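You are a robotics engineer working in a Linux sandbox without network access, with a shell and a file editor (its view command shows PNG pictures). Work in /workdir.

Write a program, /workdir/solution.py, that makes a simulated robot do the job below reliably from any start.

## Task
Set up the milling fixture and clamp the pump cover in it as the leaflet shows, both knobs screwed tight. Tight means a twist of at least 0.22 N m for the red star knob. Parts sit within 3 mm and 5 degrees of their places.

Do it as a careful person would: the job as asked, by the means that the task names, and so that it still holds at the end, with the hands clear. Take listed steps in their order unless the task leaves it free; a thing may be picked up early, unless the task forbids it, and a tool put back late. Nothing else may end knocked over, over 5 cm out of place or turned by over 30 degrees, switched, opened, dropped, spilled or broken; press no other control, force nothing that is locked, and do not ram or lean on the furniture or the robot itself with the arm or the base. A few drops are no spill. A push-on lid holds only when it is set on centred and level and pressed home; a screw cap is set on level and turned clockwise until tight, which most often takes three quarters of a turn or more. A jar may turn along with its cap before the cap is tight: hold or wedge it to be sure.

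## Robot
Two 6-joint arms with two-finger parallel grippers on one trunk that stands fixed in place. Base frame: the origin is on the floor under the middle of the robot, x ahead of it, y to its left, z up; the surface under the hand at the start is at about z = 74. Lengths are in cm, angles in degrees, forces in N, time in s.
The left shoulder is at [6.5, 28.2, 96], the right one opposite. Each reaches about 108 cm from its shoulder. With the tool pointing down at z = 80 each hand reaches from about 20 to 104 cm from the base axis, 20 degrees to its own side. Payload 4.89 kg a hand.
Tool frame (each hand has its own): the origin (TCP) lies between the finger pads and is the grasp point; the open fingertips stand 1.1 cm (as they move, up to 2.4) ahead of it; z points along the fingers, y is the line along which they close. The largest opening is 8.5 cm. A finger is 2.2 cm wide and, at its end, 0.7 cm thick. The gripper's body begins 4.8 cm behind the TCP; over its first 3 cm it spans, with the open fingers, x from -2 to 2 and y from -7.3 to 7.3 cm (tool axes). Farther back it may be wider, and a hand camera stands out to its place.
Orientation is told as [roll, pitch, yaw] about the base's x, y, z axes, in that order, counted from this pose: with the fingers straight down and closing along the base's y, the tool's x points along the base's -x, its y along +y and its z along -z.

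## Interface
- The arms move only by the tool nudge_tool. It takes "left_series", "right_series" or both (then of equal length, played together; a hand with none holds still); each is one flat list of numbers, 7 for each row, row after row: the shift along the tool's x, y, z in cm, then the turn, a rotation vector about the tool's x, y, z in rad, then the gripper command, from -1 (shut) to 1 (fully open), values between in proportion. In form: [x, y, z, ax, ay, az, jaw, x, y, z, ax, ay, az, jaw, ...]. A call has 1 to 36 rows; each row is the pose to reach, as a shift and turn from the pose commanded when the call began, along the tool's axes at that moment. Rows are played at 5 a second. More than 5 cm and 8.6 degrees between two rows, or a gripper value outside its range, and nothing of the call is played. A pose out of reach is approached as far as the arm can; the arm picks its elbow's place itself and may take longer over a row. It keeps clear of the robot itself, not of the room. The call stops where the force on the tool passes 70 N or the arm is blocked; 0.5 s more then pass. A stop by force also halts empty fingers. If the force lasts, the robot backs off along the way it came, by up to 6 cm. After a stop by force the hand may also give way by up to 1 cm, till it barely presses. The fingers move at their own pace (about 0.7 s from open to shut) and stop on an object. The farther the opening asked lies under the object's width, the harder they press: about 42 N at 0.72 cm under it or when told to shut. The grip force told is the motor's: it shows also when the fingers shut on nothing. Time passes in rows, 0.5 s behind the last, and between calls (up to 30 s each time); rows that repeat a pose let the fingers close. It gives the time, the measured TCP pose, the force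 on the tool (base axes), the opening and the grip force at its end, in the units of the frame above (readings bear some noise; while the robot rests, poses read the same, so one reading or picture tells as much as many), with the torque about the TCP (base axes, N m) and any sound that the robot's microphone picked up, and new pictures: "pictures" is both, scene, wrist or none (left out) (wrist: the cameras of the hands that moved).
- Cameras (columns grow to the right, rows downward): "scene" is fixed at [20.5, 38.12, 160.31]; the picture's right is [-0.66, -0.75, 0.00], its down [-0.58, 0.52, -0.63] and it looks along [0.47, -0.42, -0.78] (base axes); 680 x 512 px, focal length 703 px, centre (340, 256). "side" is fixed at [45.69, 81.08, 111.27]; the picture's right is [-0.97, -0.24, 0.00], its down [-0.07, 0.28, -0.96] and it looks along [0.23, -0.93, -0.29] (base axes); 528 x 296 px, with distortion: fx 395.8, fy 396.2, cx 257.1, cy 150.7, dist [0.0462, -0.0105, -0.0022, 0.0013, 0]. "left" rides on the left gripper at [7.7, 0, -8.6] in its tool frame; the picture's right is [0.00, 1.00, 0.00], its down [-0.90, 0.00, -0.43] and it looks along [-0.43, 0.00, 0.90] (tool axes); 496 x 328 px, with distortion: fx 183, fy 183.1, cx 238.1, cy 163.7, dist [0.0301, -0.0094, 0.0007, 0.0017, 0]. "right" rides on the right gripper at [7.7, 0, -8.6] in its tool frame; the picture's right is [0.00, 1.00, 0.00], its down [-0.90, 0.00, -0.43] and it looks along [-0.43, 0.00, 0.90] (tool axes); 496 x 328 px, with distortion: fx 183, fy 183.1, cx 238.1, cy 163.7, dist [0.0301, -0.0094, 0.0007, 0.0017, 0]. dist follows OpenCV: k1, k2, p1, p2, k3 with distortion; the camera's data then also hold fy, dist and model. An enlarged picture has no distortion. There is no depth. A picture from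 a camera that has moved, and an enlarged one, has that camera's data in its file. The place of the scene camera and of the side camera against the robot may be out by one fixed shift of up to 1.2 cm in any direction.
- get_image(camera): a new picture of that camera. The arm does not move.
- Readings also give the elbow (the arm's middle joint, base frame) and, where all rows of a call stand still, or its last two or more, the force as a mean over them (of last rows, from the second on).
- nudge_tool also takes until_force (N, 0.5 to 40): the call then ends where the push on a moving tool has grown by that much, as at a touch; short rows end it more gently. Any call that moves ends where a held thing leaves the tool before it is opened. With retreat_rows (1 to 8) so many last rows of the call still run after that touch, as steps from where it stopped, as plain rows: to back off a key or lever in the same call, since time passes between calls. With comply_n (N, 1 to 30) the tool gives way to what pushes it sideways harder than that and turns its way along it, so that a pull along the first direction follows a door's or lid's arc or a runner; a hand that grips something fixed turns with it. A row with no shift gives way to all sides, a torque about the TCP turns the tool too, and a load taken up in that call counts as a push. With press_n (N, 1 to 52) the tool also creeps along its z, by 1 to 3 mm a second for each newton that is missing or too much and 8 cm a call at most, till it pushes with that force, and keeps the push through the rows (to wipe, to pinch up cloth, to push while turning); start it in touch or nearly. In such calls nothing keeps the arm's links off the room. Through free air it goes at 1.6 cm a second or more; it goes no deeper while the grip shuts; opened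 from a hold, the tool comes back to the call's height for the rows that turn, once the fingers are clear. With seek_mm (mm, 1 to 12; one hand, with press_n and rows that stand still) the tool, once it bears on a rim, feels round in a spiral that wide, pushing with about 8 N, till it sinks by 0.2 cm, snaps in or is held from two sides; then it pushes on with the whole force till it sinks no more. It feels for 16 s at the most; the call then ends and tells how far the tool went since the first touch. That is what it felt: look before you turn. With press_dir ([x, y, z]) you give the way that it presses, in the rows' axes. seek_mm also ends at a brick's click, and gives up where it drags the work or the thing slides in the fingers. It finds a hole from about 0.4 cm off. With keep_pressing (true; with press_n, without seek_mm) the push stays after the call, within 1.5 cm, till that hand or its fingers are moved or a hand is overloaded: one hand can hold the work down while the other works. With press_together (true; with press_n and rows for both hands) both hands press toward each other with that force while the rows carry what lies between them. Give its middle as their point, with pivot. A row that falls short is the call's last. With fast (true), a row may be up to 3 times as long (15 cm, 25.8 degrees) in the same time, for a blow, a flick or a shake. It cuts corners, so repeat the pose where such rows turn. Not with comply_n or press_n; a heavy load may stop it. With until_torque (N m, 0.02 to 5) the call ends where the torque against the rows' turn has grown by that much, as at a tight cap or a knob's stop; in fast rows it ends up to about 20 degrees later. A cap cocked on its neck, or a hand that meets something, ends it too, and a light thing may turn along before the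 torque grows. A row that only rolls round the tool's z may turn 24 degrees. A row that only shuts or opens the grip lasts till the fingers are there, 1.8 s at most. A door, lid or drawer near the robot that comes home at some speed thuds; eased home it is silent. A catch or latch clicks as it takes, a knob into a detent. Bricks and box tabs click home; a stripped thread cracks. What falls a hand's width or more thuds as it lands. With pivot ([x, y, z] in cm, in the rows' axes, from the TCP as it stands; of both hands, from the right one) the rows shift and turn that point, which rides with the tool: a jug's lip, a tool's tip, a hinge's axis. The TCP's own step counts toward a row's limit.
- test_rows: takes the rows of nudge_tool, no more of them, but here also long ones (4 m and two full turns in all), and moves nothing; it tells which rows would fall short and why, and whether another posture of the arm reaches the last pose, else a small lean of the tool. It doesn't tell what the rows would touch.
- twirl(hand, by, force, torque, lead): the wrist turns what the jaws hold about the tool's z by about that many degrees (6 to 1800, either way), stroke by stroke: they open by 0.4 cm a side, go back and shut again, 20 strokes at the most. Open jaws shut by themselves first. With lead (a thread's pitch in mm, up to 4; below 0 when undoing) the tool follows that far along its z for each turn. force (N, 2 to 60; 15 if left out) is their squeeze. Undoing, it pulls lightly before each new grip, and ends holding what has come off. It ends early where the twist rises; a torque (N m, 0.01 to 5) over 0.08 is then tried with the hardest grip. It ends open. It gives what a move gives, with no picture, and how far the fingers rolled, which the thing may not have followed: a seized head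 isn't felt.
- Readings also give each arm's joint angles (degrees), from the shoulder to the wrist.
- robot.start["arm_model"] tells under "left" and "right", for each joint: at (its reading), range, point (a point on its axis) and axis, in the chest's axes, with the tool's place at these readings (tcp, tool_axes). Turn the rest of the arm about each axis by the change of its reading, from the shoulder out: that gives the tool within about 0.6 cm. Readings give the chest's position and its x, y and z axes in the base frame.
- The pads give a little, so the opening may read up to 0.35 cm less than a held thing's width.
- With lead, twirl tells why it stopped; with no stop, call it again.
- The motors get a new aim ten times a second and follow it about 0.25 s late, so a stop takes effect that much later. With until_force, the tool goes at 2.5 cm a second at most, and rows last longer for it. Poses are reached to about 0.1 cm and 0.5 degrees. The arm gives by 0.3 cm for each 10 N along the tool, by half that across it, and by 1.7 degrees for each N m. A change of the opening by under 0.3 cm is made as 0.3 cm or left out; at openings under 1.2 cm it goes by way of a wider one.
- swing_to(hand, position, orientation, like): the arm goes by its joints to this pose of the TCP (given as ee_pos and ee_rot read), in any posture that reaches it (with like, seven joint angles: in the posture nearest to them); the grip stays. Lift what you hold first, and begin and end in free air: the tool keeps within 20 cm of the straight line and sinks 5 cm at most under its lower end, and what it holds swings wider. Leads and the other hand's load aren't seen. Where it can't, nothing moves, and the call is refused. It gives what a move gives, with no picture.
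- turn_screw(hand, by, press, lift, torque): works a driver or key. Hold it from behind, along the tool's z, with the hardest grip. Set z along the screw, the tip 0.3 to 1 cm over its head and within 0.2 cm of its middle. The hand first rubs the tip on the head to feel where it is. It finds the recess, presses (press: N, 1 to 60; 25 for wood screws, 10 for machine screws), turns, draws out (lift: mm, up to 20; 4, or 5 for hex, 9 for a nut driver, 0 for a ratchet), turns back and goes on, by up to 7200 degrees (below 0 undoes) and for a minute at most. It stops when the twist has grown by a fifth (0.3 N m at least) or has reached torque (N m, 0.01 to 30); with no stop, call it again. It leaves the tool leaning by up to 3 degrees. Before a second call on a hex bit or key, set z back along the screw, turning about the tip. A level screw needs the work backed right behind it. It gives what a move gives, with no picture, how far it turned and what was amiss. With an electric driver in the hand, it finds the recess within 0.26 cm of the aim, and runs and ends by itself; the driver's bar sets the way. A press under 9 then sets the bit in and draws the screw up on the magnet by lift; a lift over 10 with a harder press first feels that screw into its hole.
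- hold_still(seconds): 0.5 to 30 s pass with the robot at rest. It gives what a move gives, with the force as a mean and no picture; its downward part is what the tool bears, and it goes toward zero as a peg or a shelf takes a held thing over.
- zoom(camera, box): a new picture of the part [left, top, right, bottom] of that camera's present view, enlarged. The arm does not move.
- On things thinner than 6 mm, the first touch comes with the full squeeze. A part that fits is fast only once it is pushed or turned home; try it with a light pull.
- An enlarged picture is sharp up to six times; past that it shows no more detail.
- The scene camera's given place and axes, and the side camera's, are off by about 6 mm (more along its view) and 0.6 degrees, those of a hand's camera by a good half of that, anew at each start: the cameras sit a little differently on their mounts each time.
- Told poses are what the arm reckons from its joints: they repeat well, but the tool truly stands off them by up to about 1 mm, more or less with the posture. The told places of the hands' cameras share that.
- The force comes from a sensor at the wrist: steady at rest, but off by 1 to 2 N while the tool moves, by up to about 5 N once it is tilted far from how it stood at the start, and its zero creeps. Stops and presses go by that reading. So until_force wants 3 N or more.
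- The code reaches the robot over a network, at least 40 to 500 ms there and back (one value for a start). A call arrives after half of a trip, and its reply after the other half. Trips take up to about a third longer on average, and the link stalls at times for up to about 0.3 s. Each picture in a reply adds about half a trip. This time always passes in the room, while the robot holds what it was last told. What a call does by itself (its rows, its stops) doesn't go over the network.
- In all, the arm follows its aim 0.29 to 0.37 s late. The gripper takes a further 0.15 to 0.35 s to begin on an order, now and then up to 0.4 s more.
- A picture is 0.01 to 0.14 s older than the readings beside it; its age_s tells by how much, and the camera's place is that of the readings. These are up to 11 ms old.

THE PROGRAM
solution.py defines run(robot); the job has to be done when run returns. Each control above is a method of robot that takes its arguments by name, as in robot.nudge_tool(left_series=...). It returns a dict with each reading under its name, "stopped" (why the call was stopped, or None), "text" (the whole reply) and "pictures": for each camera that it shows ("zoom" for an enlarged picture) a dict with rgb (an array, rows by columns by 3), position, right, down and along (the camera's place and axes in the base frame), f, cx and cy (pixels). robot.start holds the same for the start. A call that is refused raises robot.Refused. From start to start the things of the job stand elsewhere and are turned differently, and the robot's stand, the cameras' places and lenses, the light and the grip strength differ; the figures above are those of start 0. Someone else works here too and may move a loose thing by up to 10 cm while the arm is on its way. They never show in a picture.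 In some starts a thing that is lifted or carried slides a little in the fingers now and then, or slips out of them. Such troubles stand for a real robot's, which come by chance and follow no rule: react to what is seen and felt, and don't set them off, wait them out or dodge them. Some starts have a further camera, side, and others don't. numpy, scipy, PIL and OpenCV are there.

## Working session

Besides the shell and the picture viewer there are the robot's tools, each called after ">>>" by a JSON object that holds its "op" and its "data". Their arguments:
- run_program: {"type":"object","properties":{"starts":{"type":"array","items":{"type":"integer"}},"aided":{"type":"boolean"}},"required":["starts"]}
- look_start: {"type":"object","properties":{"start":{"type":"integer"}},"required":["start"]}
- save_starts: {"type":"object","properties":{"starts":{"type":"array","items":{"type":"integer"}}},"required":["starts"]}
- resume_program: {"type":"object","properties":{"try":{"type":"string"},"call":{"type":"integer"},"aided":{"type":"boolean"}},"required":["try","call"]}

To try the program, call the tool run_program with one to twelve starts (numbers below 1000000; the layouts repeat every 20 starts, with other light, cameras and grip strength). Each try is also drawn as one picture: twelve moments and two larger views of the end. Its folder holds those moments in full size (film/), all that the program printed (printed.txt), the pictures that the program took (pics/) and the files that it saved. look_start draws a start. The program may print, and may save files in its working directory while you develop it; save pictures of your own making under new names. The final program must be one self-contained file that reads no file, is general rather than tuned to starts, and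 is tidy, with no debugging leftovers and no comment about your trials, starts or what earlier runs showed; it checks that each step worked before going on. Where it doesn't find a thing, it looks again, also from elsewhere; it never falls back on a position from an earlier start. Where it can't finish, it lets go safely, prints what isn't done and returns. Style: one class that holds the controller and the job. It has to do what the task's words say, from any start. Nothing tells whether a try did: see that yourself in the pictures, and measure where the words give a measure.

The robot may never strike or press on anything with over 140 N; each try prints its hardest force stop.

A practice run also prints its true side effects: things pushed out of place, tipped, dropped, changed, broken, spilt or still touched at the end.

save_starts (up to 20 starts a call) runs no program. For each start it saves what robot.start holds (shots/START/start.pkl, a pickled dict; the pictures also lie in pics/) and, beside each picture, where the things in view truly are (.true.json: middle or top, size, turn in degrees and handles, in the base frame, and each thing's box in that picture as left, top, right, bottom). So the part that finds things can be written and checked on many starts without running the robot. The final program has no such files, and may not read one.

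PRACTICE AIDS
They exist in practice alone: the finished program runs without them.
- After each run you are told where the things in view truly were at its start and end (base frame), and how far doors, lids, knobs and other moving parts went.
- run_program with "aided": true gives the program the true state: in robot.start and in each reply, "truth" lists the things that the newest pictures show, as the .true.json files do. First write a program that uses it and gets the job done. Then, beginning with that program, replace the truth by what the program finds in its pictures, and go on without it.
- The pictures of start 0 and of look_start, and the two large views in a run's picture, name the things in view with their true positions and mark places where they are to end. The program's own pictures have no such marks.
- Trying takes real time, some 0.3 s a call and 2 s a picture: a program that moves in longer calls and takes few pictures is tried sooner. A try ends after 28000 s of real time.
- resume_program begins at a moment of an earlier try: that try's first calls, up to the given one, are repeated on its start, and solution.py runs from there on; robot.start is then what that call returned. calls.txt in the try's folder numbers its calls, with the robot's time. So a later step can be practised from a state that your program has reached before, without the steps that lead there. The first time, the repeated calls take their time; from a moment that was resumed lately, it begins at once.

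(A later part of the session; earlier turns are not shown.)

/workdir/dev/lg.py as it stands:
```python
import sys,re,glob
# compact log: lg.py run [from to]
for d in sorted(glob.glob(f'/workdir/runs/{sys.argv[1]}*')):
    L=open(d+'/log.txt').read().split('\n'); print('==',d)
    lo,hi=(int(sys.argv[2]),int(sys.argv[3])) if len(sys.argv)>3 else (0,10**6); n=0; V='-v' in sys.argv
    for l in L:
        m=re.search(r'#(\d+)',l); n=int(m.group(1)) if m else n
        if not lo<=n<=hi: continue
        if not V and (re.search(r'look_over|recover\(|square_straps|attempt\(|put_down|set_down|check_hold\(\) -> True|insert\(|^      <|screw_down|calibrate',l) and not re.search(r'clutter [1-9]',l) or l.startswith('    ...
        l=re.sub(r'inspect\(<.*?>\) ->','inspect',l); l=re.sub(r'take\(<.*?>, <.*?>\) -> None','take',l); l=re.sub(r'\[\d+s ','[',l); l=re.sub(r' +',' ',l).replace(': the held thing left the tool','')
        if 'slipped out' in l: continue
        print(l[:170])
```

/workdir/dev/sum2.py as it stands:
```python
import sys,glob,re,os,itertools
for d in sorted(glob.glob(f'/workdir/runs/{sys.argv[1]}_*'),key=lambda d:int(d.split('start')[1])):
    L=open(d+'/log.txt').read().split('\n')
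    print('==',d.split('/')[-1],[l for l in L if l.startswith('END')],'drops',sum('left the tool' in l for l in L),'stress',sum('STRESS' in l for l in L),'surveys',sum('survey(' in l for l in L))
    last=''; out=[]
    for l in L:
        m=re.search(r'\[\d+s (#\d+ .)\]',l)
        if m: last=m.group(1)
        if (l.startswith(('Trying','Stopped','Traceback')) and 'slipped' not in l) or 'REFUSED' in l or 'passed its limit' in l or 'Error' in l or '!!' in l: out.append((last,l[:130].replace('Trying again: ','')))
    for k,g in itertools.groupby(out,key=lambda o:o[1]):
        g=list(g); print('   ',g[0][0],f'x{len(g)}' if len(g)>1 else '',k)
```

>>> {"op": "run_program", "data": {"starts": [120,124,125,126,127,128,129,130,131,132,133,134]}}

```text
start 120: the program ran to its end; ended at 767 s after 328 calls; force stops 0; side effects: none; picture: runs/026_start120/film.png
truly, at the start (base frame, cm): rest pad middle [85.4, 23.2, 75.5], turned -165.0 degrees; heel post middle [63.5, 23.3, 76.3], turned 59.0 degrees; rest pad middle [79.3, 28.3, 75.5], turned -32.0 degrees; heel post middle [90.7, 26.5, 76.3], turned -26.0 degrees; large locating pin middle [87.2, 16.5, 76.3], turned 163.0 degrees; small locating pin middle [58.5, 23.7, 76.3], turned -96.0 degrees; aluminium pump cover middle [55.7, 11.9, 74.8], turned -177.0 degrees; strap clamp middle [56.2, -32.3, 74.6], turned 151.0 degrees; thick washer middle [73.5, -38.7, 74.4], turned 5.0 degrees; strap clamp middle [57.0, -9.4, 74.6], turned -165.0 degrees; thick washer middle [58.0, 5.1, 74.4], turned 26.0 degrees; red star knob middle [81.8, -19.0, 75.1], turned 77.0 degrees; red star knob middle [72.4, -15.0, 75.1], turned -71.0 degrees; white pin stand middle [71.5, 33.0, 75.0], turned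 -90.0 degrees
truly, at the end (base frame, cm): rest pad middle [72.5, 10.4, 77.5], turned 110.0 degrees; heel post middle [72.5, 16.8, 78.3], turned 52.0 degrees; rest pad middle [72.5, -0.4, 77.5], turned 54.0 degrees; heel post middle [72.5, -6.8, 78.3], turned -82.0 degrees; large locating pin middle [71.7, 7.0, 78.3], turned 75.0 degrees; small locating pin middle [73.4, 2.8, 78.3], turned -43.0 degrees; aluminium pump cover middle [72.4, 5.0, 79.8], turned -90.0 degrees; strap clamp middle [72.4, -4.0, 81.2], turned -90.0 degrees; thick washer middle [73.5, -38.7, 74.4], turned 5.0 degrees; strap clamp middle [72.5, 14.0, 81.2], turned 90.0 degrees; thick washer middle [57.9, 5.1, 74.4], turned 26.0 degrees; red star knob middle [81.8, -19.0, 75.1], turned 77.0 degrees; red star knob middle [72.4, -15.0, 75.1], turned -71.0 degrees; leaflet middle [101.2, -2.4, 87.3], turned -92.0 degrees; white pin stand middle [71.5, 33.0, 75.0], turned -90.0 degrees

start 124: the program ran to its end; ended at 499 s after 209 calls; force stops 0; side effects: none; picture: runs/026_start124/film.png
truly, at the start (base frame, cm): rest pad middle [70.4, 13.5, 75.5], turned 92.0 degrees; heel post middle [39.4, 5.5, 76.3], turned -123.0 degrees; rest pad middle [69.9, 25.7, 75.5], turned 128.0 degrees; heel post middle [48.9, 5.5, 76.3], turned 72.0 degrees; large locating pin middle [72.3, 2.2, 76.3], turned -145.0 degrees; small locating pin middle [36.9, 32.6, 76.3], turned -118.0 degrees; aluminium pump cover middle [36.4, -7.6, 74.8], turned -84.0 degrees; strap clamp middle [61.9, -41.2, 74.6], turned 158.0 degrees; thick washer middle [71.9, -8.6, 74.4], turned -7.0 degrees; strap clamp middle [63.6, -30.0, 74.6], turned 88.0 degrees; thick washer middle [47.9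, -24.4, 74.4], turned 143.0 degrees; red star knob middle [63.6, -20.3, 75.1], turned 38.0 degrees; red star knob middle [48.2, -8.1, 75.1], turned 121.0 degrees; white pin stand middle [56.5, 28.0, 75.0], turned -90.0 degrees; leaflet middle [90.2, 3.1, 87.3], turned -91.0 degrees
truly, at the end (base frame, cm): rest pad middle [57.5, 5.4, 77.5], turned 7.0 degrees; heel post middle [57.5, -11.8, 78.3], turned -178.0 degrees; rest pad middle [57.5, -5.4, 77.5], turned -146.0 degrees; heel post middle [57.5, 11.8, 78.3], turned -11.0 degrees; large locating pin middle [56.7, 2.0, 78.3], turned 144.0 degrees; small locating pin middle [58.4, -2.2, 78.3], turned -35.0 degrees; aluminium pump cover middle [57.5, 0.0, 79.8], turned -90.0 degrees; strap clamp middle [57.5, -9.0, 81.2], turned -90.0 degrees; thick washer middle [71.9, -8.6, 74.4], turned -7.0 degrees; strap clamp middle [57.5, 9.0, 81.2], turned 90.0 degrees; thick washer middle [47.9, -24.4, 74.4], turned 143.0 degrees; red star knob middle [63.6, -20.3, 75.1], turned 38.0 degrees; red star knob middle [48.2, -8.1, 75.1], turned 121.0 degrees; leaflet middle [90.2, 3.1, 87.3], turned -91.0 degrees; white pin stand middle [56.5, 28.0, 75.0], turned -90.0 degrees

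start 125: the program ran to its end; ended at 725 s after 275 calls; force stops 0; side effects: none; picture: runs/026_start125/film.png
truly, at the start (base frame, cm): rest pad middle [80.8, 32.8, 75.5], turned -39.0 degrees; heel post middle [61.4, 42.3, 76.3], turned -11.0 degrees; rest pad middle [77.3, 22.8, 75.5], turned -118.0 degrees; heel post middle [59.7, 29.6, 76.3], turned -64.0 degrees; large locating pin middle [59.6, 23.9, 76.3], turned -156.0 degrees; small locating pin middle [80.7, 28.5, 76.3], turned -5.0 degrees; aluminium pump cover middle [54.8, 11.5, 74.8], turned 156.0 degrees; strap clamp middle [81.6, -35.1, 74.6], turned -23.0 degrees; thick washer middle [73.5, -22.6, 74.4], turned -54.0 degrees; strap clamp middle [89.7, -11.2, 74.6], turned 170.0 degrees; thick washer middle [83.9, 2.2, 74.4], turned 72.0 degrees; red star knob middle [87.6, -26.7, 75.1], turned -97.0 degrees; red star knob middle [59.8, -9.1, 75.1], turned 75.0 degrees; white pin stand middle [71.5, 33.0, 75.0], turned -90.0 degrees
truly, at the end (base frame, cm): rest pad middle [72.5, -0.4, 77.5], turned -26.0 degrees; heel post middle [72.5, -6.8, 78.3], turned 68.0 degrees; rest pad middle [72.5, 10.4, 77.5], turned -153.0 degrees; heel post middle [72.5, 16.8, 78.3], turned -151.0 degrees; large locating pin middle [71.7, 7.0, 78.3], turned 119.0 degrees; small locating pin middle [73.4, 2.8, 78.3], turned -86.0 degrees; aluminium pump cover middle [72.5, 5.1, 79.8], turned -90.0 degrees; strap clamp middle [72.5, -4.0, 81.2], turned -90.0 degrees; thick washer middle [73.5, -22.6, 74.4], turned -54.0 degrees; strap clamp middle [72.6, 14.1, 81.2], turned 90.0 degrees; thick washer middle [83.9, 2.2, 74.4], turned 72.0 degrees; red star knob middle [87.6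, -26.7, 75.1], turned -97.0 degrees; red star knob middle [59.8, -9.1, 75.1], turned 75.0 degrees; leaflet middle [102.3, 15.7, 87.3], turned -73.0 degrees; white pin stand middle [71.5, 33.0, 75.0], turned -90.0 degrees

start 126: the program ran to its end; ended at 1603 s after 1237 calls; force stops 0; side effects: none; picture: runs/026_start126/film.png
truly, at the start (base frame, cm): rest pad middle [86.0, 22.1, 75.5], turned -174.0 degrees; heel post middle [62.8, 25.1, 76.3], turned -165.0 degrees; rest pad middle [49.4, 4.6, 75.5], turned 26.0 degrees; heel post middle [82.8, 30.2, 76.3], turned -24.0 degrees; large locating pin middle [81.1, 36.3, 76.3], turned 177.0 degrees; small locating pin middle [56.8, 25.7, 76.3], turned 13.0 degrees; aluminium pump cover middle [57.5, 13.2, 74.8], turned 81.0 degrees; strap clamp middle [54.8, -7.7, 74.6], turned -74.0 degrees; thick washer middle [65.4, -38.7, 74.4], turned -64.0 degrees; strap clamp middle [79.7, -33.4, 74.6], turned 117.0 degrees; thick washer middle [86.1, -7.0, 74.4], turned -69.0 degrees; red star knob middle [74.9, -25.1, 75.1], turned 119.0 degrees; red star knob middle [52.5, -19.1, 75.1], turned 179.0 degrees; white pin stand middle [71.5, 28.0, 75.0], turned -90.0 degrees
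truly, at the end (base frame, cm): rest pad middle [72.5, 5.4, 77.5], turned 103.0 degrees; heel post middle [72.5, 11.8, 78.3], turned 106.0 degrees; rest pad middle [72.5, -5.4, 77.5], turned 113.0 degrees; heel post middle [72.5, -11.8, 78.3], turned 60.0 degrees; large locating pin middle [71.7, 2.0, 78.3], turned -103.0 degrees; small locating pin middle [73.4, -2.2, 78.3], turned -78.0 degrees; aluminium pump cover middle [72.6, 0.1, 79.8], turned -90.0 degrees; strap clamp middle [65.9, -26.3, 75.2], turned -178.0 degrees; thick washer middle [65.4, -38.7, 74.4], turned -64.0 degrees; strap clamp middle [72.6, 9.0, 81.2], turned 90.0 degrees; thick washer middle [86.1, -7.0, 74.4], turned -69.0 degrees; red star knob middle [74.9, -25.1, 75.1], turned 119.0 degrees; red star knob middle [52.5, -19.1, 75.1], turned 179.0 degrees; white pin stand middle [71.5, 28.0, 75.0], turned -90.0 degrees

start 127: the program ran to its end; ended at 1410 s after 864 calls; force stops 0; side effects: none; picture: runs/026_start127/film.png
truly, at the start (base frame, cm): rest pad middle [62.6, 34.7, 75.5], turned 160.0 degrees; heel post middle [44.7, 8.5, 76.3], turned -126.0 degrees; rest pad middle [76.1, 11.7, 75.5], turned -97.0 degrees; heel post middle [55.5, 11.3, 76.3], turned 176.0 degrees; large locating pin middle [63.1, 8.1, 75.2], turned -4.0 degrees; small locating pin middle [50.2, 32.0, 76.3], turned 175.0 degrees; aluminium pump cover middle [45.8, -3.7, 74.8], turned 134.0 degrees; strap clamp middle [74.1, -31.0, 74.6], turned 164.0 degrees; thick washer middle [46.7, -26.9, 74.4], turned -72.0 degrees; strap clamp middle [72.5, -40.2, 74.6], turned -21.0 degrees; thick washer middle [45.7, -40.4, 74.4], turned 23.0 degrees; red star knob middle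 [58.2, -33.7, 75.1], turned -24.0 degrees; red star knob middle [65.0, -41.4, 75.1], turned -89.0 degrees; white pin stand middle [61.5, 18.0, 75.0], turned -90.0 degrees
truly, at the end (base frame, cm): rest pad middle [62.5, -15.4, 77.5], turned -118.0 degrees; heel post middle [62.5, -21.8, 78.3], turned -158.0 degrees; rest pad middle [62.5, -4.6, 77.5], turned 178.0 degrees; heel post middle [62.5, 1.8, 78.3], turned -115.0 degrees; large locating pin middle [61.7, -8.0, 78.3], turned 54.0 degrees; small locating pin middle [63.4, -12.2, 78.3], turned -101.0 degrees; aluminium pump cover middle [62.5, -10.1, 79.8], turned -90.0 degrees; strap clamp middle [62.6, -1.0, 81.2], turned 90.0 degrees; thick washer middle [46.7, -26.9, 74.4], turned -72.0 degrees; strap clamp middle [62.6, -19.1, 81.2], turned -90.0 degrees; thick washer middle [45.7, -40.4, 74.4], turned 23.0 degrees; red star knob middle [58.4, -34.0, 75.1], turned -26.0 degrees; red star knob middle [65.0, -41.4, 75.1], turned -89.0 degrees; leaflet middle [94.5, -0.6, 87.3], turned -80.0 degrees; white pin stand middle [61.5, 18.0, 75.0], turned -90.0 degrees

start 128: the program ran to its end; ended at 535 s after 225 calls; force stops 0; side effects: none; picture: runs/026_start128/film.png
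truly, at the start (base frame, cm): rest pad middle [92.1, 18.8, 75.5], turned 15.0 degrees; heel post middle [78.1, 38.1, 76.3], turned -27.0 degrees; rest pad middle [61.7, -15.0, 75.5], turned 75.0 degrees; heel post middle [88.8, 10.7, 76.3], turned -145.0 degrees; large locating pin middle [80.7, 32.6, 76.3], turned -103.0 degrees; small locating pin middle [61.2, 16.1, 76.3], turned 64.0 degrees; aluminium pump cover middle [55.2, 4.8, 74.8], turned -82.0 degrees; strap clamp middle [87.8, -23.6, 74.6], turned -116.0 degrees; thick washer middle [50.5, -42.0, 74.4], turned -18.0 degrees; strap clamp middle [67.4, -37.6, 74.6], turned 106.0 degrees; thick washer middle [59.5, -8.5, 74.4], turned 50.0 degrees; red star knob middle [84.4, -11.4, 75.1], turned 143.0 degrees; red star knob middle [95.6, -40.7, 75.1], turned 21.0 degrees; white pin stand middle [71.5, 23.0, 75.0], turned -90.0 degrees
truly, at the end (base frame, cm): rest pad middle [72.5, -10.4, 77.5], turned -73.0 degrees; heel post middle [72.5, -16.8, 78.3], turned 61.0 degrees; rest pad middle [72.5, 0.4, 77.5], turned 155.0 degrees; heel post middle [72.5, 6.8, 78.3], turned 139.0 degrees; large locating pin middle [71.7, -3.0, 78.3], turned 167.0 degrees; small locating pin middle [73.4, -7.2, 78.3], turned -18.0 degrees; aluminium pump cover middle [72.5, -5.0, 79.8], turned -90.0 degrees; strap clamp middle [72.4, 4.0, 81.2], turned 90.0 degrees; thick washer middle [50.5, -42.0, 74.4], turned -18.0 degrees; strap clamp middle [72.5, -14.0, 81.2], turned -90.0 degrees; thick washer middle [59.5, -8.5, 74.4], turned 50.0 degrees; red star knob middle [84.4, -11.4, 75.1], turned 143.0 degrees; red star knob middle [95.6, -40.7, 75.1], turned 21.0 degrees; leaflet middle [104.2, -6.7, 87.3], turned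 -89.0 degrees; white pin stand middle [71.5, 23.0, 75.0], turned -90.0 degrees

start 129: the program ran to its end; ended at 1006 s after 337 calls; force stops 0; side effects: none; picture: runs/026_start129/film.png
truly, at the start (base frame, cm): rest pad middle [41.1, 14.6, 75.5], turned -133.0 degrees; heel post middle [40.0, 7.8, 76.3], turned -67.0 degrees; rest pad middle [61.4, 24.4, 75.5], turned -165.0 degrees; heel post middle [51.4, 41.3, 76.3], turned 170.0 degrees; large locating pin middle [60.6, -7.0, 76.3], turned -95.0 degrees; small locating pin middle [69.5, 5.2, 76.3], turned -176.0 degrees; aluminium pump cover middle [36.0, -5.2, 74.8], turned 128.0 degrees; strap clamp middle [61.6, -29.5, 74.6], turned -168.0 degrees; thick washer middle [47.8, -39.3, 74.4], turned 110.0 degrees; strap clamp middle [42.2, -29.3, 74.6], turned 169.0 degrees; thick washer middle [30.0, -16.0, 74.4], turned 24.0 degrees; red star knob middle [36.3, -20.7, 75.1], turned 136.0 degrees; red star knob middle [37.9, -34.8, 75.1], turned 4.0 degrees; white pin stand middle [49.5, 25.8, 75.0], turned -86.0 degrees
truly, at the end (base frame, cm): rest pad middle [52.5, 0.4, 77.5], turned 154.0 degrees; heel post middle [52.5, 6.8, 78.3], turned -124.0 degrees; rest pad middle [52.5, -10.4, 77.5], turned -49.0 degrees; heel post middle [52.5, -16.8, 78.3], turned -121.0 degrees; large locating pin middle [51.6, -3.0, 78.3], turned 177.0 degrees; small locating pin middle [53.3, -7.2, 78.3], turned 111.0 degrees; aluminium pump cover middle [52.4, -5.1, 79.8], turned -90.0 degrees; strap clamp middle [52.6, 4.0, 81.2], turned 90.0 degrees; thick washer middle [47.8, -39.3, 74.4], turned 110.0 degrees; strap clamp middle [52.5, -14.1, 81.2], turned -90.0 degrees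; thick washer middle [30.0, -16.0, 74.4], turned 24.0 degrees; red star knob middle [36.3, -20.7, 75.1], turned 136.0 degrees; red star knob middle [37.9, -34.8, 75.1], turned 4.0 degrees; leaflet middle [83.4, -1.8, 87.3], turned -95.0 degrees; white pin stand middle [49.5, 25.8, 75.0], turned -86.0 degrees

start 130: the program ran to its end; ended at 1732 s after 1240 calls; force stops 0; side effects: none; picture: runs/026_start130/film.png
truly, at the start (base frame, cm): rest pad middle [53.8, 29.9, 75.5], turned -167.0 degrees; heel post middle [67.7, 19.9, 76.3], turned -134.0 degrees; rest pad middle [45.4, 7.3, 75.5], turned 12.0 degrees; heel post middle [50.0, 9.8, 76.3], turned -174.0 degrees; large locating pin middle [56.5, 32.6, 76.3], turned 114.0 degrees; small locating pin middle [53.8, -4.4, 76.3], turned -102.0 degrees; aluminium pump cover middle [45.9, -22.2, 74.8], turned -120.0 degrees; strap clamp middle [68.1, -33.5, 74.6], turned -39.0 degrees; thick washer middle [48.7, -6.6, 74.4], turned -170.0 degrees; strap clamp middle [80.9, -38.0, 74.6], turned -68.0 degrees; thick washer middle [53.0, -46.4, 74.4], turned -27.0 degrees; red star knob middle [68.6, -20.7, 75.1], turned 37.0 degrees; red star knob middle [62.1, -45.4, 75.1], turned -136.0 degrees; white pin stand middle [66.4, 31.1, 75.0], turned -85.0 degrees
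truly, at the end (base frame, cm): rest pad middle [62.5, -5.4, 77.5], turned -98.0 degrees; heel post middle [62.5, 11.8, 78.3], turned -44.0 degrees; rest pad middle [62.5, 5.4, 77.5], turned -69.0 degrees; heel post middle [62.5, -11.8, 78.3], turned 115.0 degrees; large locating pin middle [61.7, 2.0, 78.3], turned -157.0 degrees; small locating pin middle [63.4, -2.2, 78.3], turned 170.0 degrees; aluminium pump cover middle [62.4, 0.0, 79.8], turned -90.0 degrees; strap clamp middle [62.5, 8.9, 81.2], turned 90.0 degrees; thick washer middle [48.7, -6.6, 74.4], turned -170.0 degrees; strap clamp middle [59.9, -23.2, 75.2], turned 5.0 degrees; thick washer middle [53.0, -46.4, 74.4], turned -27.0 degrees; red star knob middle [76.0, -23.2, 75.7], turned 114.0 degrees; red star knob middle [62.1, -45.4, 75.1], turned -136.0 degrees; white pin stand middle [66.4, 31.1, 75.0], turned -85.0 degrees; leaflet middle [89.4, 7.0, 87.3], turned -94.0 degrees

start 131: the program ran to its end; ended at 1724 s after 568 calls; force stops 0; side effects: none; picture: runs/026_start131/film.png
truly, at the start (base frame, cm): rest pad middle [69.8, 15.4, 75.5], turned -123.0 degrees; heel post middle [64.0, 18.9, 76.3], turned -6.0 degrees; rest pad middle [63.1, 38.9, 75.5], turned -59.0 degrees; heel post middle [45.3, 37.0, 76.3], turned -90.0 degrees; large locating pin middle [71.0, 25.8, 76.3], turned 136.0 degrees; small locating pin middle [70.2, 5.2, 76.3], turned 82.0 degrees; aluminium pump cover middle [43.1, 13.5, 74.8], turned -115.0 degrees; strap clamp middle [39.9, -1.3, 74.6], turned 83.0 degrees; thick washer middle [58.9, -23.0, 74.4], turned 128.0 degrees; strap clamp middle [70.7, -8.7, 74.6], turned 68.0 degrees; thick washer middle [53.7, -22.0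, 74.4], turned -122.0 degrees; red star knob middle [42.9, -30.1, 75.1], turned 63.0 degrees; red star knob middle [48.7, -20.6, 75.1], turned -80.0 degrees; white pin stand middle [56.5, 28.0, 75.0], turned -90.0 degrees; leaflet middle [88.7, -7.2, 87.3], turned -96.0 degrees
truly, at the end (base frame, cm): rest pad middle [57.5, 5.4, 77.5], turned 160.0 degrees; heel post middle [57.5, 11.8, 78.3], turned -77.0 degrees; rest pad middle [57.5, -5.4, 77.5], turned -9.0 degrees; heel post middle [57.5, -11.8, 78.3], turned -15.0 degrees; large locating pin middle [56.7, 2.0, 78.3], turned 57.0 degrees; small locating pin middle [58.4, -2.2, 78.3], turned 19.0 degrees; aluminium pump cover middle [57.5, -0.1, 79.8], turned -90.0 degrees; strap clamp middle [44.3, 9.5, 74.6], turned 67.0 degrees; thick washer middle [58.9, -23.0, 74.4], turned 128.0 degrees; strap clamp middle [70.7, 4.1, 74.6], turned 34.0 degrees; thick washer middle [53.7, -22.0, 74.4], turned -122.0 degrees; red star knob middle [42.9, -30.1, 75.1], turned 63.0 degrees; red star knob middle [48.7, -20.6, 75.1], turned -80.0 degrees; white pin stand middle [56.5, 28.0, 75.0], turned -90.0 degrees; leaflet middle [88.7, -7.2, 87.3], turned -96.0 degrees

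start 132: the program ran to its end; ended at 723 s after 307 calls; force stops 0; side effects: none; picture: runs/026_start132/film.png
truly, at the start (base frame, cm): rest pad middle [72.1, 16.7, 75.5], turned -160.0 degrees; heel post middle [45.9, 23.3, 76.3], turned -18.0 degrees; rest pad middle [45.9, 3.0, 75.5], turned -69.0 degrees; heel post middle [75.8, -8.9, 76.3], turned -59.0 degrees; large locating pin middle [41.0, 1.0, 76.3], turned 45.0 degrees; small locating pin middle [56.1, 34.1, 76.3], turned 35.0 degrees; aluminium pump cover middle [47.5, -14.3, 74.8], turned 56.0 degrees; strap clamp middle [64.6, -41.0, 74.6], turned -55.0 degrees; thick washer middle [43.0, -38.1, 74.4], turned -64.0 degrees; strap clamp middle [66.6, -27.8, 74.6], turned 8.0 degrees; thick washer middle [38.9, -23.6, 74.4], turned -98.0 degrees; red star knob middle [71.1, -46.1, 75.1], turned 85.0 degrees; red star knob middle [75.2, -18.4, 75.1], turned 127.0 degrees; white pin stand middle [61.5, 23.0, 75.0], turned -90.0 degrees
truly, at the end (base frame, cm): rest pad middle [62.5, -10.4, 77.5], turned -155.0 degrees; heel post middle [62.5, 6.8, 78.3], turned -104.0 degrees; rest pad middle [62.5, 0.4, 77.5], turned -143.0 degrees; heel post middle [62.5, -16.8, 78.3], turned 21.0 degrees; large locating pin middle [61.7, -3.0, 78.3], turned -12.0 degrees; small locating pin middle [63.4, -7.2, 78.3], turned 117.0 degrees; aluminium pump cover middle [62.6, -5.0, 79.8], turned -90.0 degrees; strap clamp middle [62.6, -14.1, 81.2], turned -90.0 degrees; thick washer middle [43.0, -38.1, 74.4], turned -64.0 degrees; strap clamp middle [62.6, 3.9, 81.2], turned 90.0 degrees; thick washer middle [38.9, -23.6, 74.4], turned -98.0 degrees; red star knob middle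 [71.1, -46.1, 75.1], turned 85.0 degrees; red star knob middle [75.2, -18.4, 75.1], turned 127.0 degrees; leaflet middle [93.0, -5.3, 87.3], turned -95.0 degrees; white pin stand middle [61.5, 23.0, 75.0], turned -90.0 degrees

start 133: the program ran to its end; ended at 1378 s after 863 calls; force stops 0; side effects: none; picture: runs/026_start133/film.png
truly, at the start (base frame, cm): rest pad middle [73.4, 29.6, 75.5], turned 5.0 degrees; heel post middle [66.0, 45.3, 76.3], turned -18.0 degrees; rest pad middle [45.0, 26.1, 75.5], turned -158.0 degrees; heel post middle [54.3, 17.2, 76.3], turned 54.0 degrees; large locating pin middle [49.5, 15.5, 76.3], turned 120.0 degrees; small locating pin middle [51.1, 6.4, 76.3], turned -134.0 degrees; aluminium pump cover middle [45.6, 0.6, 74.8], turned -90.0 degrees; strap clamp middle [52.1, -25.2, 74.6], turned 12.0 degrees; thick washer middle [42.8, -9.8, 74.4], turned 153.0 degrees; strap clamp middle [44.5, -19.2, 74.6], turned -16.0 degrees; thick washer middle [41.8, -24.1, 74.4], turned -90.0 degrees; red star knob middle [49.6, -6.6, 75.1], turned 108.0 degrees; red star knob middle [74.3, -15.8, 75.1], turned -43.0 degrees; white pin stand middle [61.5, 33.0, 75.0], turned -90.0 degrees
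truly, at the end (base frame, cm): rest pad middle [62.5, 10.4, 77.5], turned 86.0 degrees; heel post middle [62.5, -6.8, 78.3], turned 49.0 degrees; rest pad middle [62.5, -0.4, 77.5], turned 119.0 degrees; heel post middle [62.5, 16.8, 78.3], turned -28.0 degrees; large locating pin middle [61.7, 7.0, 78.3], turned 41.0 degrees; small locating pin middle [63.4, 2.8, 78.3], turned 139.0 degrees; aluminium pump cover middle [62.5, 5.0, 79.8], turned -90.0 degrees; strap clamp middle [62.6, 14.0, 81.2], turned 90.0 degrees; thick washer middle [42.8, -9.8, 74.4], turned 153.0 degrees; strap clamp middle [62.6, -4.0, 81.2], turned -90.0 degrees; thick washer middle [41.8, -24.1, 74.4], turned -90.0 degrees; red star knob middle [49.7, -6.6, 75.1], turned 108.0 degrees; red star knob middle [74.3, -15.8, 75.1], turned -43.0 degrees; white pin stand middle [61.5, 33.0, 75.0], turned -90.0 degrees; leaflet middle [93.1, 14.4, 87.3], turned -105.0 degrees

start 134: the program ran to its end; ended at 495 s after 225 calls; force stops 0; side effects: none; picture: runs/026_start134/film.png
truly, at the start (base frame, cm): rest pad middle [38.4, 41.0, 75.5], turned -150.0 degrees; heel post middle [66.7, 12.3, 76.3], turned 0.0 degrees; rest pad middle [67.9, 0.9, 75.5], turned -62.0 degrees; heel post middle [40.5, 22.1, 76.3], turned 161.0 degrees; large locating pin middle [62.9, 18.7, 76.3], turned -78.0 degrees; small locating pin middle [53.8, 50.3, 76.3], turned -66.0 degrees; aluminium pump cover middle [36.4, 6.5, 74.8], turned 170.0 degrees; strap clamp middle [45.4, -19.7, 74.6], turned 162.0 degrees; thick washer middle [67.9, 8.0, 74.4], turned 66.0 degrees; strap clamp middle [34.5, -19.7, 74.6], turned -98.0 degrees; thick washer middle [62.7, -14.0,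 74.4], turned 131.0 degrees; red star knob middle [33.0, -1.8, 75.1], turned 77.0 degrees; red star knob middle [44.2, -31.3, 75.1], turned 89.0 degrees; white pin stand middle [51.5, 33.0, 75.0], turned -90.0 degrees; leaflet middle [81.7, 8.1, 87.3], turned -88.0 degrees
truly, at the end (base frame, cm): rest pad middle [52.5, -0.4, 77.5], turned -77.0 degrees; heel post middle [52.5, -6.8, 78.3], turned -72.0 degrees; rest pad middle [52.5, 10.4, 77.5], turned -126.0 degrees; heel post middle [52.5, 16.8, 78.3], turned 85.0 degrees; large locating pin middle [51.7, 7.0, 78.3], turned -151.0 degrees; small locating pin middle [53.4, 2.8, 78.3], turned -7.0 degrees; aluminium pump cover middle [52.4, 5.1, 79.8], turned -90.0 degrees; strap clamp middle [52.4, 14.1, 81.2], turned 90.0 degrees; thick washer middle [67.9, 8.0, 74.4], turned 66.0 degrees; strap clamp middle [52.6, -3.9, 81.2], turned -90.0 degrees; thick washer middle [62.7, -14.0, 74.4], turned 131.0 degrees; red star knob middle [33.0, -1.8, 75.1], turned 77.0 degrees; red star knob middle [44.2, -31.3, 75.1], turned 89.0 degrees; leaflet middle [81.7, 8.1, 87.3], turned -88.0 degrees; white pin stand middle [51.5, 33.0, 75.0], turned -90.0 degrees
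```

```bash
cd /workdir && python3 dev/sum2.py 026; for s in 126 130; do python3 dev/lg.py 026_start$s 190 2000 | grep -v "SNAP\|on_seat\|press_n\|look_over" | cut -c1-150 | head -48; done
```

```text
== 026_start120 ['END t 767.0 calls 325 cpu 141'] drops 6 stress 3 surveys 1
    #325 r  Stopped: steps done
== 026_start124 ['END t 498.2 calls 209 cpu 61'] drops 0 stress 0 surveys 1
    #209 r  Stopped: steps done
== 026_start125 ['END t 724.1 calls 271 cpu 112'] drops 4 stress 4 surveys 1
    #124 l  the pump cover is not as it was seen before.
    #271 r  Stopped: steps done
== 026_start126 ['END t 1603.3 calls 1234 cpu 313'] drops 3 stress 3 surveys 1
    #175 r  the strap is not as it was seen before.
    #1226 r  Stopped: the strap (right) could not be fitted.
== 026_start127 ['END t 1409.3 calls 860 cpu 298'] drops 7 stress 4 surveys 2
    #860 r  Stopped: steps done
== 026_start128 ['END t 534.7 calls 223 cpu 82'] drops 2 stress 2 surveys 1
    #223 r  Stopped: steps done
== 026_start129 ['END t 1005.5 calls 334 cpu 229'] drops 3 stress 3 surveys 1
    #334 r  Stopped: steps done
== 026_start130 ['END t 1732.3 calls 1237 cpu 423'] drops 3 stress 3 surveys 1
    #1237 r  Stopped: time up
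== 026_start131 ['END t 1723.1 calls 563 cpu 453'] drops 6 stress 5 surveys 2
    #517 l  the strap is not as it was seen before.
    #563 l  Stopped: time up
== 026_start132 ['END t 722.8 calls 305 cpu 145'] drops 2 stress 2 surveys 1
    #79 l  the rest pad is not as it was seen before.
    #305 r  Stopped: steps done
== 026_start133 ['END t 1377.4 calls 857 cpu 415'] drops 7 stress 6 surveys 2
    #174 r  the strap is not as it was seen before.
    #195 r  the fingers did not get hold of the strap.
    #857 r  Stopped: steps done
== 026_start134 ['END t 494.9 calls 223 cpu 79'] drops 2 stress 2 surveys 1
    #223 r  Stopped: steps done
== /workdir/runs/026_start126
 [#200 r] inspect <strap [50.62 -0.92 74.73] tilt 0 yaw -77 q 0.90> 
 [#205 r] take <grip fit at [50.8 -1.7 76.69] lean 0 yaw 103 pitch 0 w 2.4 cost 0.9>
 #206 {} rows 21 pos [72.55, -9.88, 88.27] F [-0.5, 0.4, 0.2] Tz 0.02 w 0.0 STRESS row 13 
 [#221 r] inspect <strap [68.57 -7.92 78.07] tilt 1 yaw -84 q 0.84> 
 [#226 r] take <grip move at [68.09 -7.97 78.97] lean 20 yaw 6 pitch -20 w 7.5 cost 6.0>
 [#239 r] inspect <strap [ 62.87 -24.03 74.67] tilt 0 yaw -85 q 0.90> 
 [#244 r] take <grip fit at [ 62.84 -23.63 76.63] lean 0 yaw 95 pitch 0 w 2.4 cost 0.5>
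 #245 {} rows 18 pos [72.47, -8.66, 88.24] F [-0.5, -0.2, 0.3] Tz 0.01 w 0.0 STRESS row 10 
 [#260 r] inspect <strap [ 70.15 -12.55 78.11] tilt 0 yaw -88 q 0.79> 
 [#265 r] take <grip fit at [ 70.22 -14.35 80.07] lean 0 yaw 92 pitch 0 w 2.4 cost 2.7>
 #266 {} rows 13 pos [71.6, -12.22, 88.22] F [-0.6, 0.2, -0.1] Tz 0.01 w 0.0 STRESS row 3 
 [#279 r] inspect <strap [ 66.71 -24.49 75.34] tilt 90 yaw 115 q 0.88> 
 [#284 r] take <grip move at [ 66.71 -24.49 77.25] lean 0 yaw -65 pitch 0 w 1.2 cost 3.9>
 [#339 r] inspect <strap [ 66.01 -26.28 75.33] tilt 90 yaw -179 q 0.86> 
 [#344 r] take <grip move at [ 66.01 -26.28 77.24] lean 0 yaw 1 pitch 0 w 1.2 cost 3.7>
 [#399 r] inspect <strap [ 65.97 -26.34 75.35] tilt 90 yaw -179 q 0.85> 
 [#404 r] take <grip move at [ 65.97 -26.35 77.26] lean 0 yaw 1 pitch 0 w 1.2 cost 3.7>
 [#459 r] inspect <strap [ 66. -26.28 75.34] tilt 90 yaw -178 q 0.85> 
 [#464 r] take <grip move at [ 66. -26.28 77.25] lean 0 yaw 2 pitch 0 w 1.2 cost 3.6>
 [#519 r] inspect <strap [ 65.93 -26.29 75.35] tilt 90 yaw -178 q 0.86> 
 [#524 r] take <grip move at [ 65.93 -26.29 77.25] lean 0 yaw 2 pitch 0 w 1.2 cost 3.6>
 [#579 r] inspect <strap [ 65.91 -26.21 75.37] tilt 90 yaw -179 q 0.86> 
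 [#584 r] take <grip move at [ 65.91 -26.21 77.27] lean 0 yaw 1 pitch 0 w 1.2 cost 3.7>
 [#639 r] inspect <strap [ 65.98 -26.35 75.34] tilt 90 yaw -180 q 0.87> 
 [#644 r] take <grip move at [ 65.98 -26.35 77.25] lean 0 yaw 0 pitch 0 w 1.2 cost 3.7>
 [#699 r] inspect <strap [ 65.95 -26.35 75.36] tilt 90 yaw -179 q 0.86> 
 [#704 r] take <grip move at [ 65.95 -26.35 77.26] lean 0 yaw 1 pitch 0 w 1.2 cost 3.6>
 [#759 r] inspect <strap [ 65.97 -26.29 75.34] tilt 90 yaw -179 q 0.85> 
 [#764 r] take <grip move at [ 65.97 -26.29 77.25] lean 0 yaw 1 pitch 0 w 1.2 cost 3.6>
 [#819 r] inspect <strap [ 65.99 -26.13 75.33] tilt 90 yaw -180 q 0.87> 
 [#824 r] take <grip move at [ 65.99 -26.13 77.23] lean 0 yaw 0 pitch 0 w 1.2 cost 3.7>
 [#879 r] inspect <strap [ 66.01 -26.24 75.33] tilt 90 yaw -179 q 0.86> 
 [#884 r] take <grip move at [ 66.01 -26.24 77.24] lean 0 yaw 1 pitch 0 w 1.2 cost 3.7>
 [#939 r] inspect <strap [ 65.94 -26.24 75.32] tilt 90 yaw -178 q 0.87> 
 [#944 r] take <grip move at [ 65.94 -26.24 77.23] lean 0 yaw 2 pitch 0 w 1.2 cost 3.6>
 [#999 r] inspect <strap [ 65.98 -26.06 75.36] tilt 90 yaw -178 q 0.85> 
 [#1004 r] take <grip move at [ 65.98 -26.06 77.27] lean 0 yaw 2 pitch 0 w 1.2 cost 3.6>
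 [#1059 r] inspect <strap [ 65.98 -26.28 75.34] tilt 90 yaw -179 q 0.86> 
 [#1064 r] take <grip move at [ 65.98 -26.28 77.24] lean 0 yaw 1 pitch 0 w 1.2 cost 3.6>
 [#1119 r] inspect <strap [ 65.95 -26.31 75.38] tilt 90 yaw -178 q 0.87> 
 [#1124 r] take <grip move at [ 65.95 -26.31 77.28] lean 0 yaw 2 pitch 0 w 1.2 cost 3.6>
 [#1179 r] inspect <strap [ 65.94 -26.28 75.36] tilt 90 yaw -179 q 0.87> 
 [#1184 r] take <grip move at [ 65.94 -26.28 77.27] lean 0 yaw 1 pitch 0 w 1.2 cost 3.6>
Stopped: the strap (right) could not be fitted.
Not done: strap (right), washer (left), washer (right), star knob (left), star knob (right)
END t 1603.3 calls 1234 cpu 313

== /workdir/runs/026_start130
 [#197 l] inspect <heel post [67.77 19.97 76.32] tilt 0 yaw 1 q 0.69> 
 [#202 l] take <grip fit at [67.77 19.97 78.25] lean 0 yaw -1 pitch 0 w 1.8 cost 0.2>
 [#218 l] inspect <heel post [50.09 9.9 76.29] tilt 0 yaw 1 q 0.71> 
 [#223 l] take <grip fit at [50.09 9.9 78.22] lean 0 yaw -19 pitch 0 w 1.8 cost 0.2>
 [#234 r] inspect <strap [ 68.08 -33.46 74.74] tilt 0 yaw -39 q 0.84> 
 [#239 r] take <grip fit at [ 67.77 -33.21 76.7 ] lean 0 yaw -39 pitch 0 w 2.4 cost 0.3>
 #240 {} rows 29 pos [66.08, -19.92, 83.74] F [-0.1, -0.1, -0.1] Tz 0.0 w 0.0 STRESS row 6 
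 [#251 r] inspect <strap [ 66.84 -25.02 74.76] tilt 0 yaw -4 q 0.84> 
 [#256 r] take <grip fit at [ 65.25 -24.9 76.72] lean 0 yaw -4 pitch 0 w 2.4 cost 1.0>
 #257 {} rows 25 pos [64.49, -15.88, 87.26] F [0.1, -0.4, 0.1] Tz -0.02 w 0.0 STRESS row 4 
 [#268 r] inspect <strap [ 70.9 -21.69 74.77] tilt 180 yaw 9 q 0.84> 
 [#273 r] take <grip turn at [ 69.81 -21.87 76.82] lean 35 yaw 9 pitch 55 w 2.4 cost 5.2>
 [#290 r] inspect <strap [ 62.85 -24.02 77.87] tilt 90 yaw 35 q 0.81> 
 [#295 r] take <grip turn at [ 61.94 -24.09 79.57] lean 35 yaw 4 pitch 55 w 2.4 cost 2.8>
 [#308 r] inspect <strap [ 59.96 -23.97 74.7 ] tilt 0 yaw 125 q 0.87> 
 [#313 r] take <grip fit at [ 60.19 -24.3 76.66] lean 0 yaw -55 pitch 0 w 2.4 cost 0.4>
 [#323 r] inspect <strap [ 80.88 -37.99 74.71] tilt 0 yaw -68 q 0.88> 
 [#328 r] take <grip fit at [ 80.73 -37.61 76.67] lean 0 yaw -68 pitch 0 w 2.4 cost 0.4>
 #329 {} rows 26 pos [62.45, -8.49, 88.41] F [0.2, 0.2, 0.8] Tz 0.02 w 0.0 STRESS row 21 
 [#344 r] inspect <strap [ 63.04 -10.43 78.74] tilt 90 yaw -31 q 0.75> 
 [#349 r] take <grip move at [ 65.82 -12.11 80.64] lean 0 yaw -31 pitch 0 w 1.2 cost 4.9>
 [#404 r] inspect <strap [ 59.97 -23.06 75.37] tilt 90 yaw 4 q 0.87> 
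 [#409 r] take <grip move at [ 59.97 -23.06 77.27] lean 0 yaw 4 pitch 0 w 1.2 cost 3.7>
 [#464 r] inspect <strap [ 59.91 -23.26 75.39] tilt 90 yaw 5 q 0.84> 
 [#469 r] take <grip move at [ 59.91 -23.26 77.3 ] lean 0 yaw 5 pitch 0 w 1.2 cost 3.6>
 [#524 r] inspect <strap [ 59.85 -23.21 75.4 ] tilt 90 yaw 4 q 0.87> 
 [#529 r] take <grip move at [ 59.85 -23.21 77.3 ] lean 0 yaw 4 pitch 0 w 1.2 cost 3.7>
 [#584 r] inspect <strap [ 59.85 -23.23 75.4 ] tilt 90 yaw 6 q 0.86> 
 [#589 r] take <grip move at [ 59.85 -23.23 77.3 ] lean 0 yaw 6 pitch 0 w 1.2 cost 3.6>
 [#644 r] inspect <strap [ 59.89 -23.28 75.37] tilt 90 yaw 6 q 0.87> 
 [#649 r] take <grip move at [ 59.89 -23.28 77.27] lean 0 yaw 6 pitch 0 w 1.2 cost 3.6>
 [#704 r] inspect <strap [ 59.87 -23.25 75.4 ] tilt 90 yaw 5 q 0.85> 
 [#709 r] take <grip move at [ 59.87 -23.26 77.3 ] lean 0 yaw 5 pitch 0 w 1.2 cost 3.6>
 [#764 r] inspect <strap [ 59.9 -23.25 75.36] tilt 90 yaw 4 q 0.84> 
 [#769 r] take <grip move at [ 59.9 -23.25 77.27] lean 0 yaw 4 pitch 0 w 1.2 cost 3.6>
 [#824 r] inspect <strap [ 59.83 -23.25 75.39] tilt 90 yaw 5 q 0.85> 
 [#829 r] take <grip move at [ 59.83 -23.25 77.29] lean 0 yaw 5 pitch 0 w 1.2 cost 3.7>
 [#884 r] inspect <strap [ 59.88 -23.09 75.38] tilt 90 yaw 4 q 0.85> 
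 [#889 r] take <grip move at [ 59.88 -23.1 77.29] lean 0 yaw 4 pitch 0 w 1.2 cost 3.7>
 [#944 r] inspect <strap [ 59.9 -23.28 75.36] tilt 90 yaw 5 q 0.87> 
 [#949 r] take <grip move at [ 59.9 -23.28 77.27] lean 0 yaw 5 pitch 0 w 1.2 cost 3.6>
 [#1004 r] inspect <strap [ 59.94 -23.22 75.35] tilt 90 yaw 3 q 0.87> 
 [#1009 r] take <grip move at [ 59.94 -23.22 77.26] lean 0 yaw 3 pitch 0 w 1.2 cost 3.7>
 [#1064 r] inspect <strap [ 59.89 -23.3 75.4 ] tilt 90 yaw 6 q 0.85> 
 [#1069 r] take <grip move at [ 59.89 -23.3 77.3 ] lean 0 yaw 6 pitch 0 w 1.2 cost 3.6>
 [#1124 r] inspect <strap [ 59.84 -23.15 75.39] tilt 90 yaw 5 q 0.86> 
 [#1129 r] take <grip move at [ 59.84 -23.15 77.3 ] lean 0 yaw 5 pitch 0 w 1.2 cost 3.7>
```

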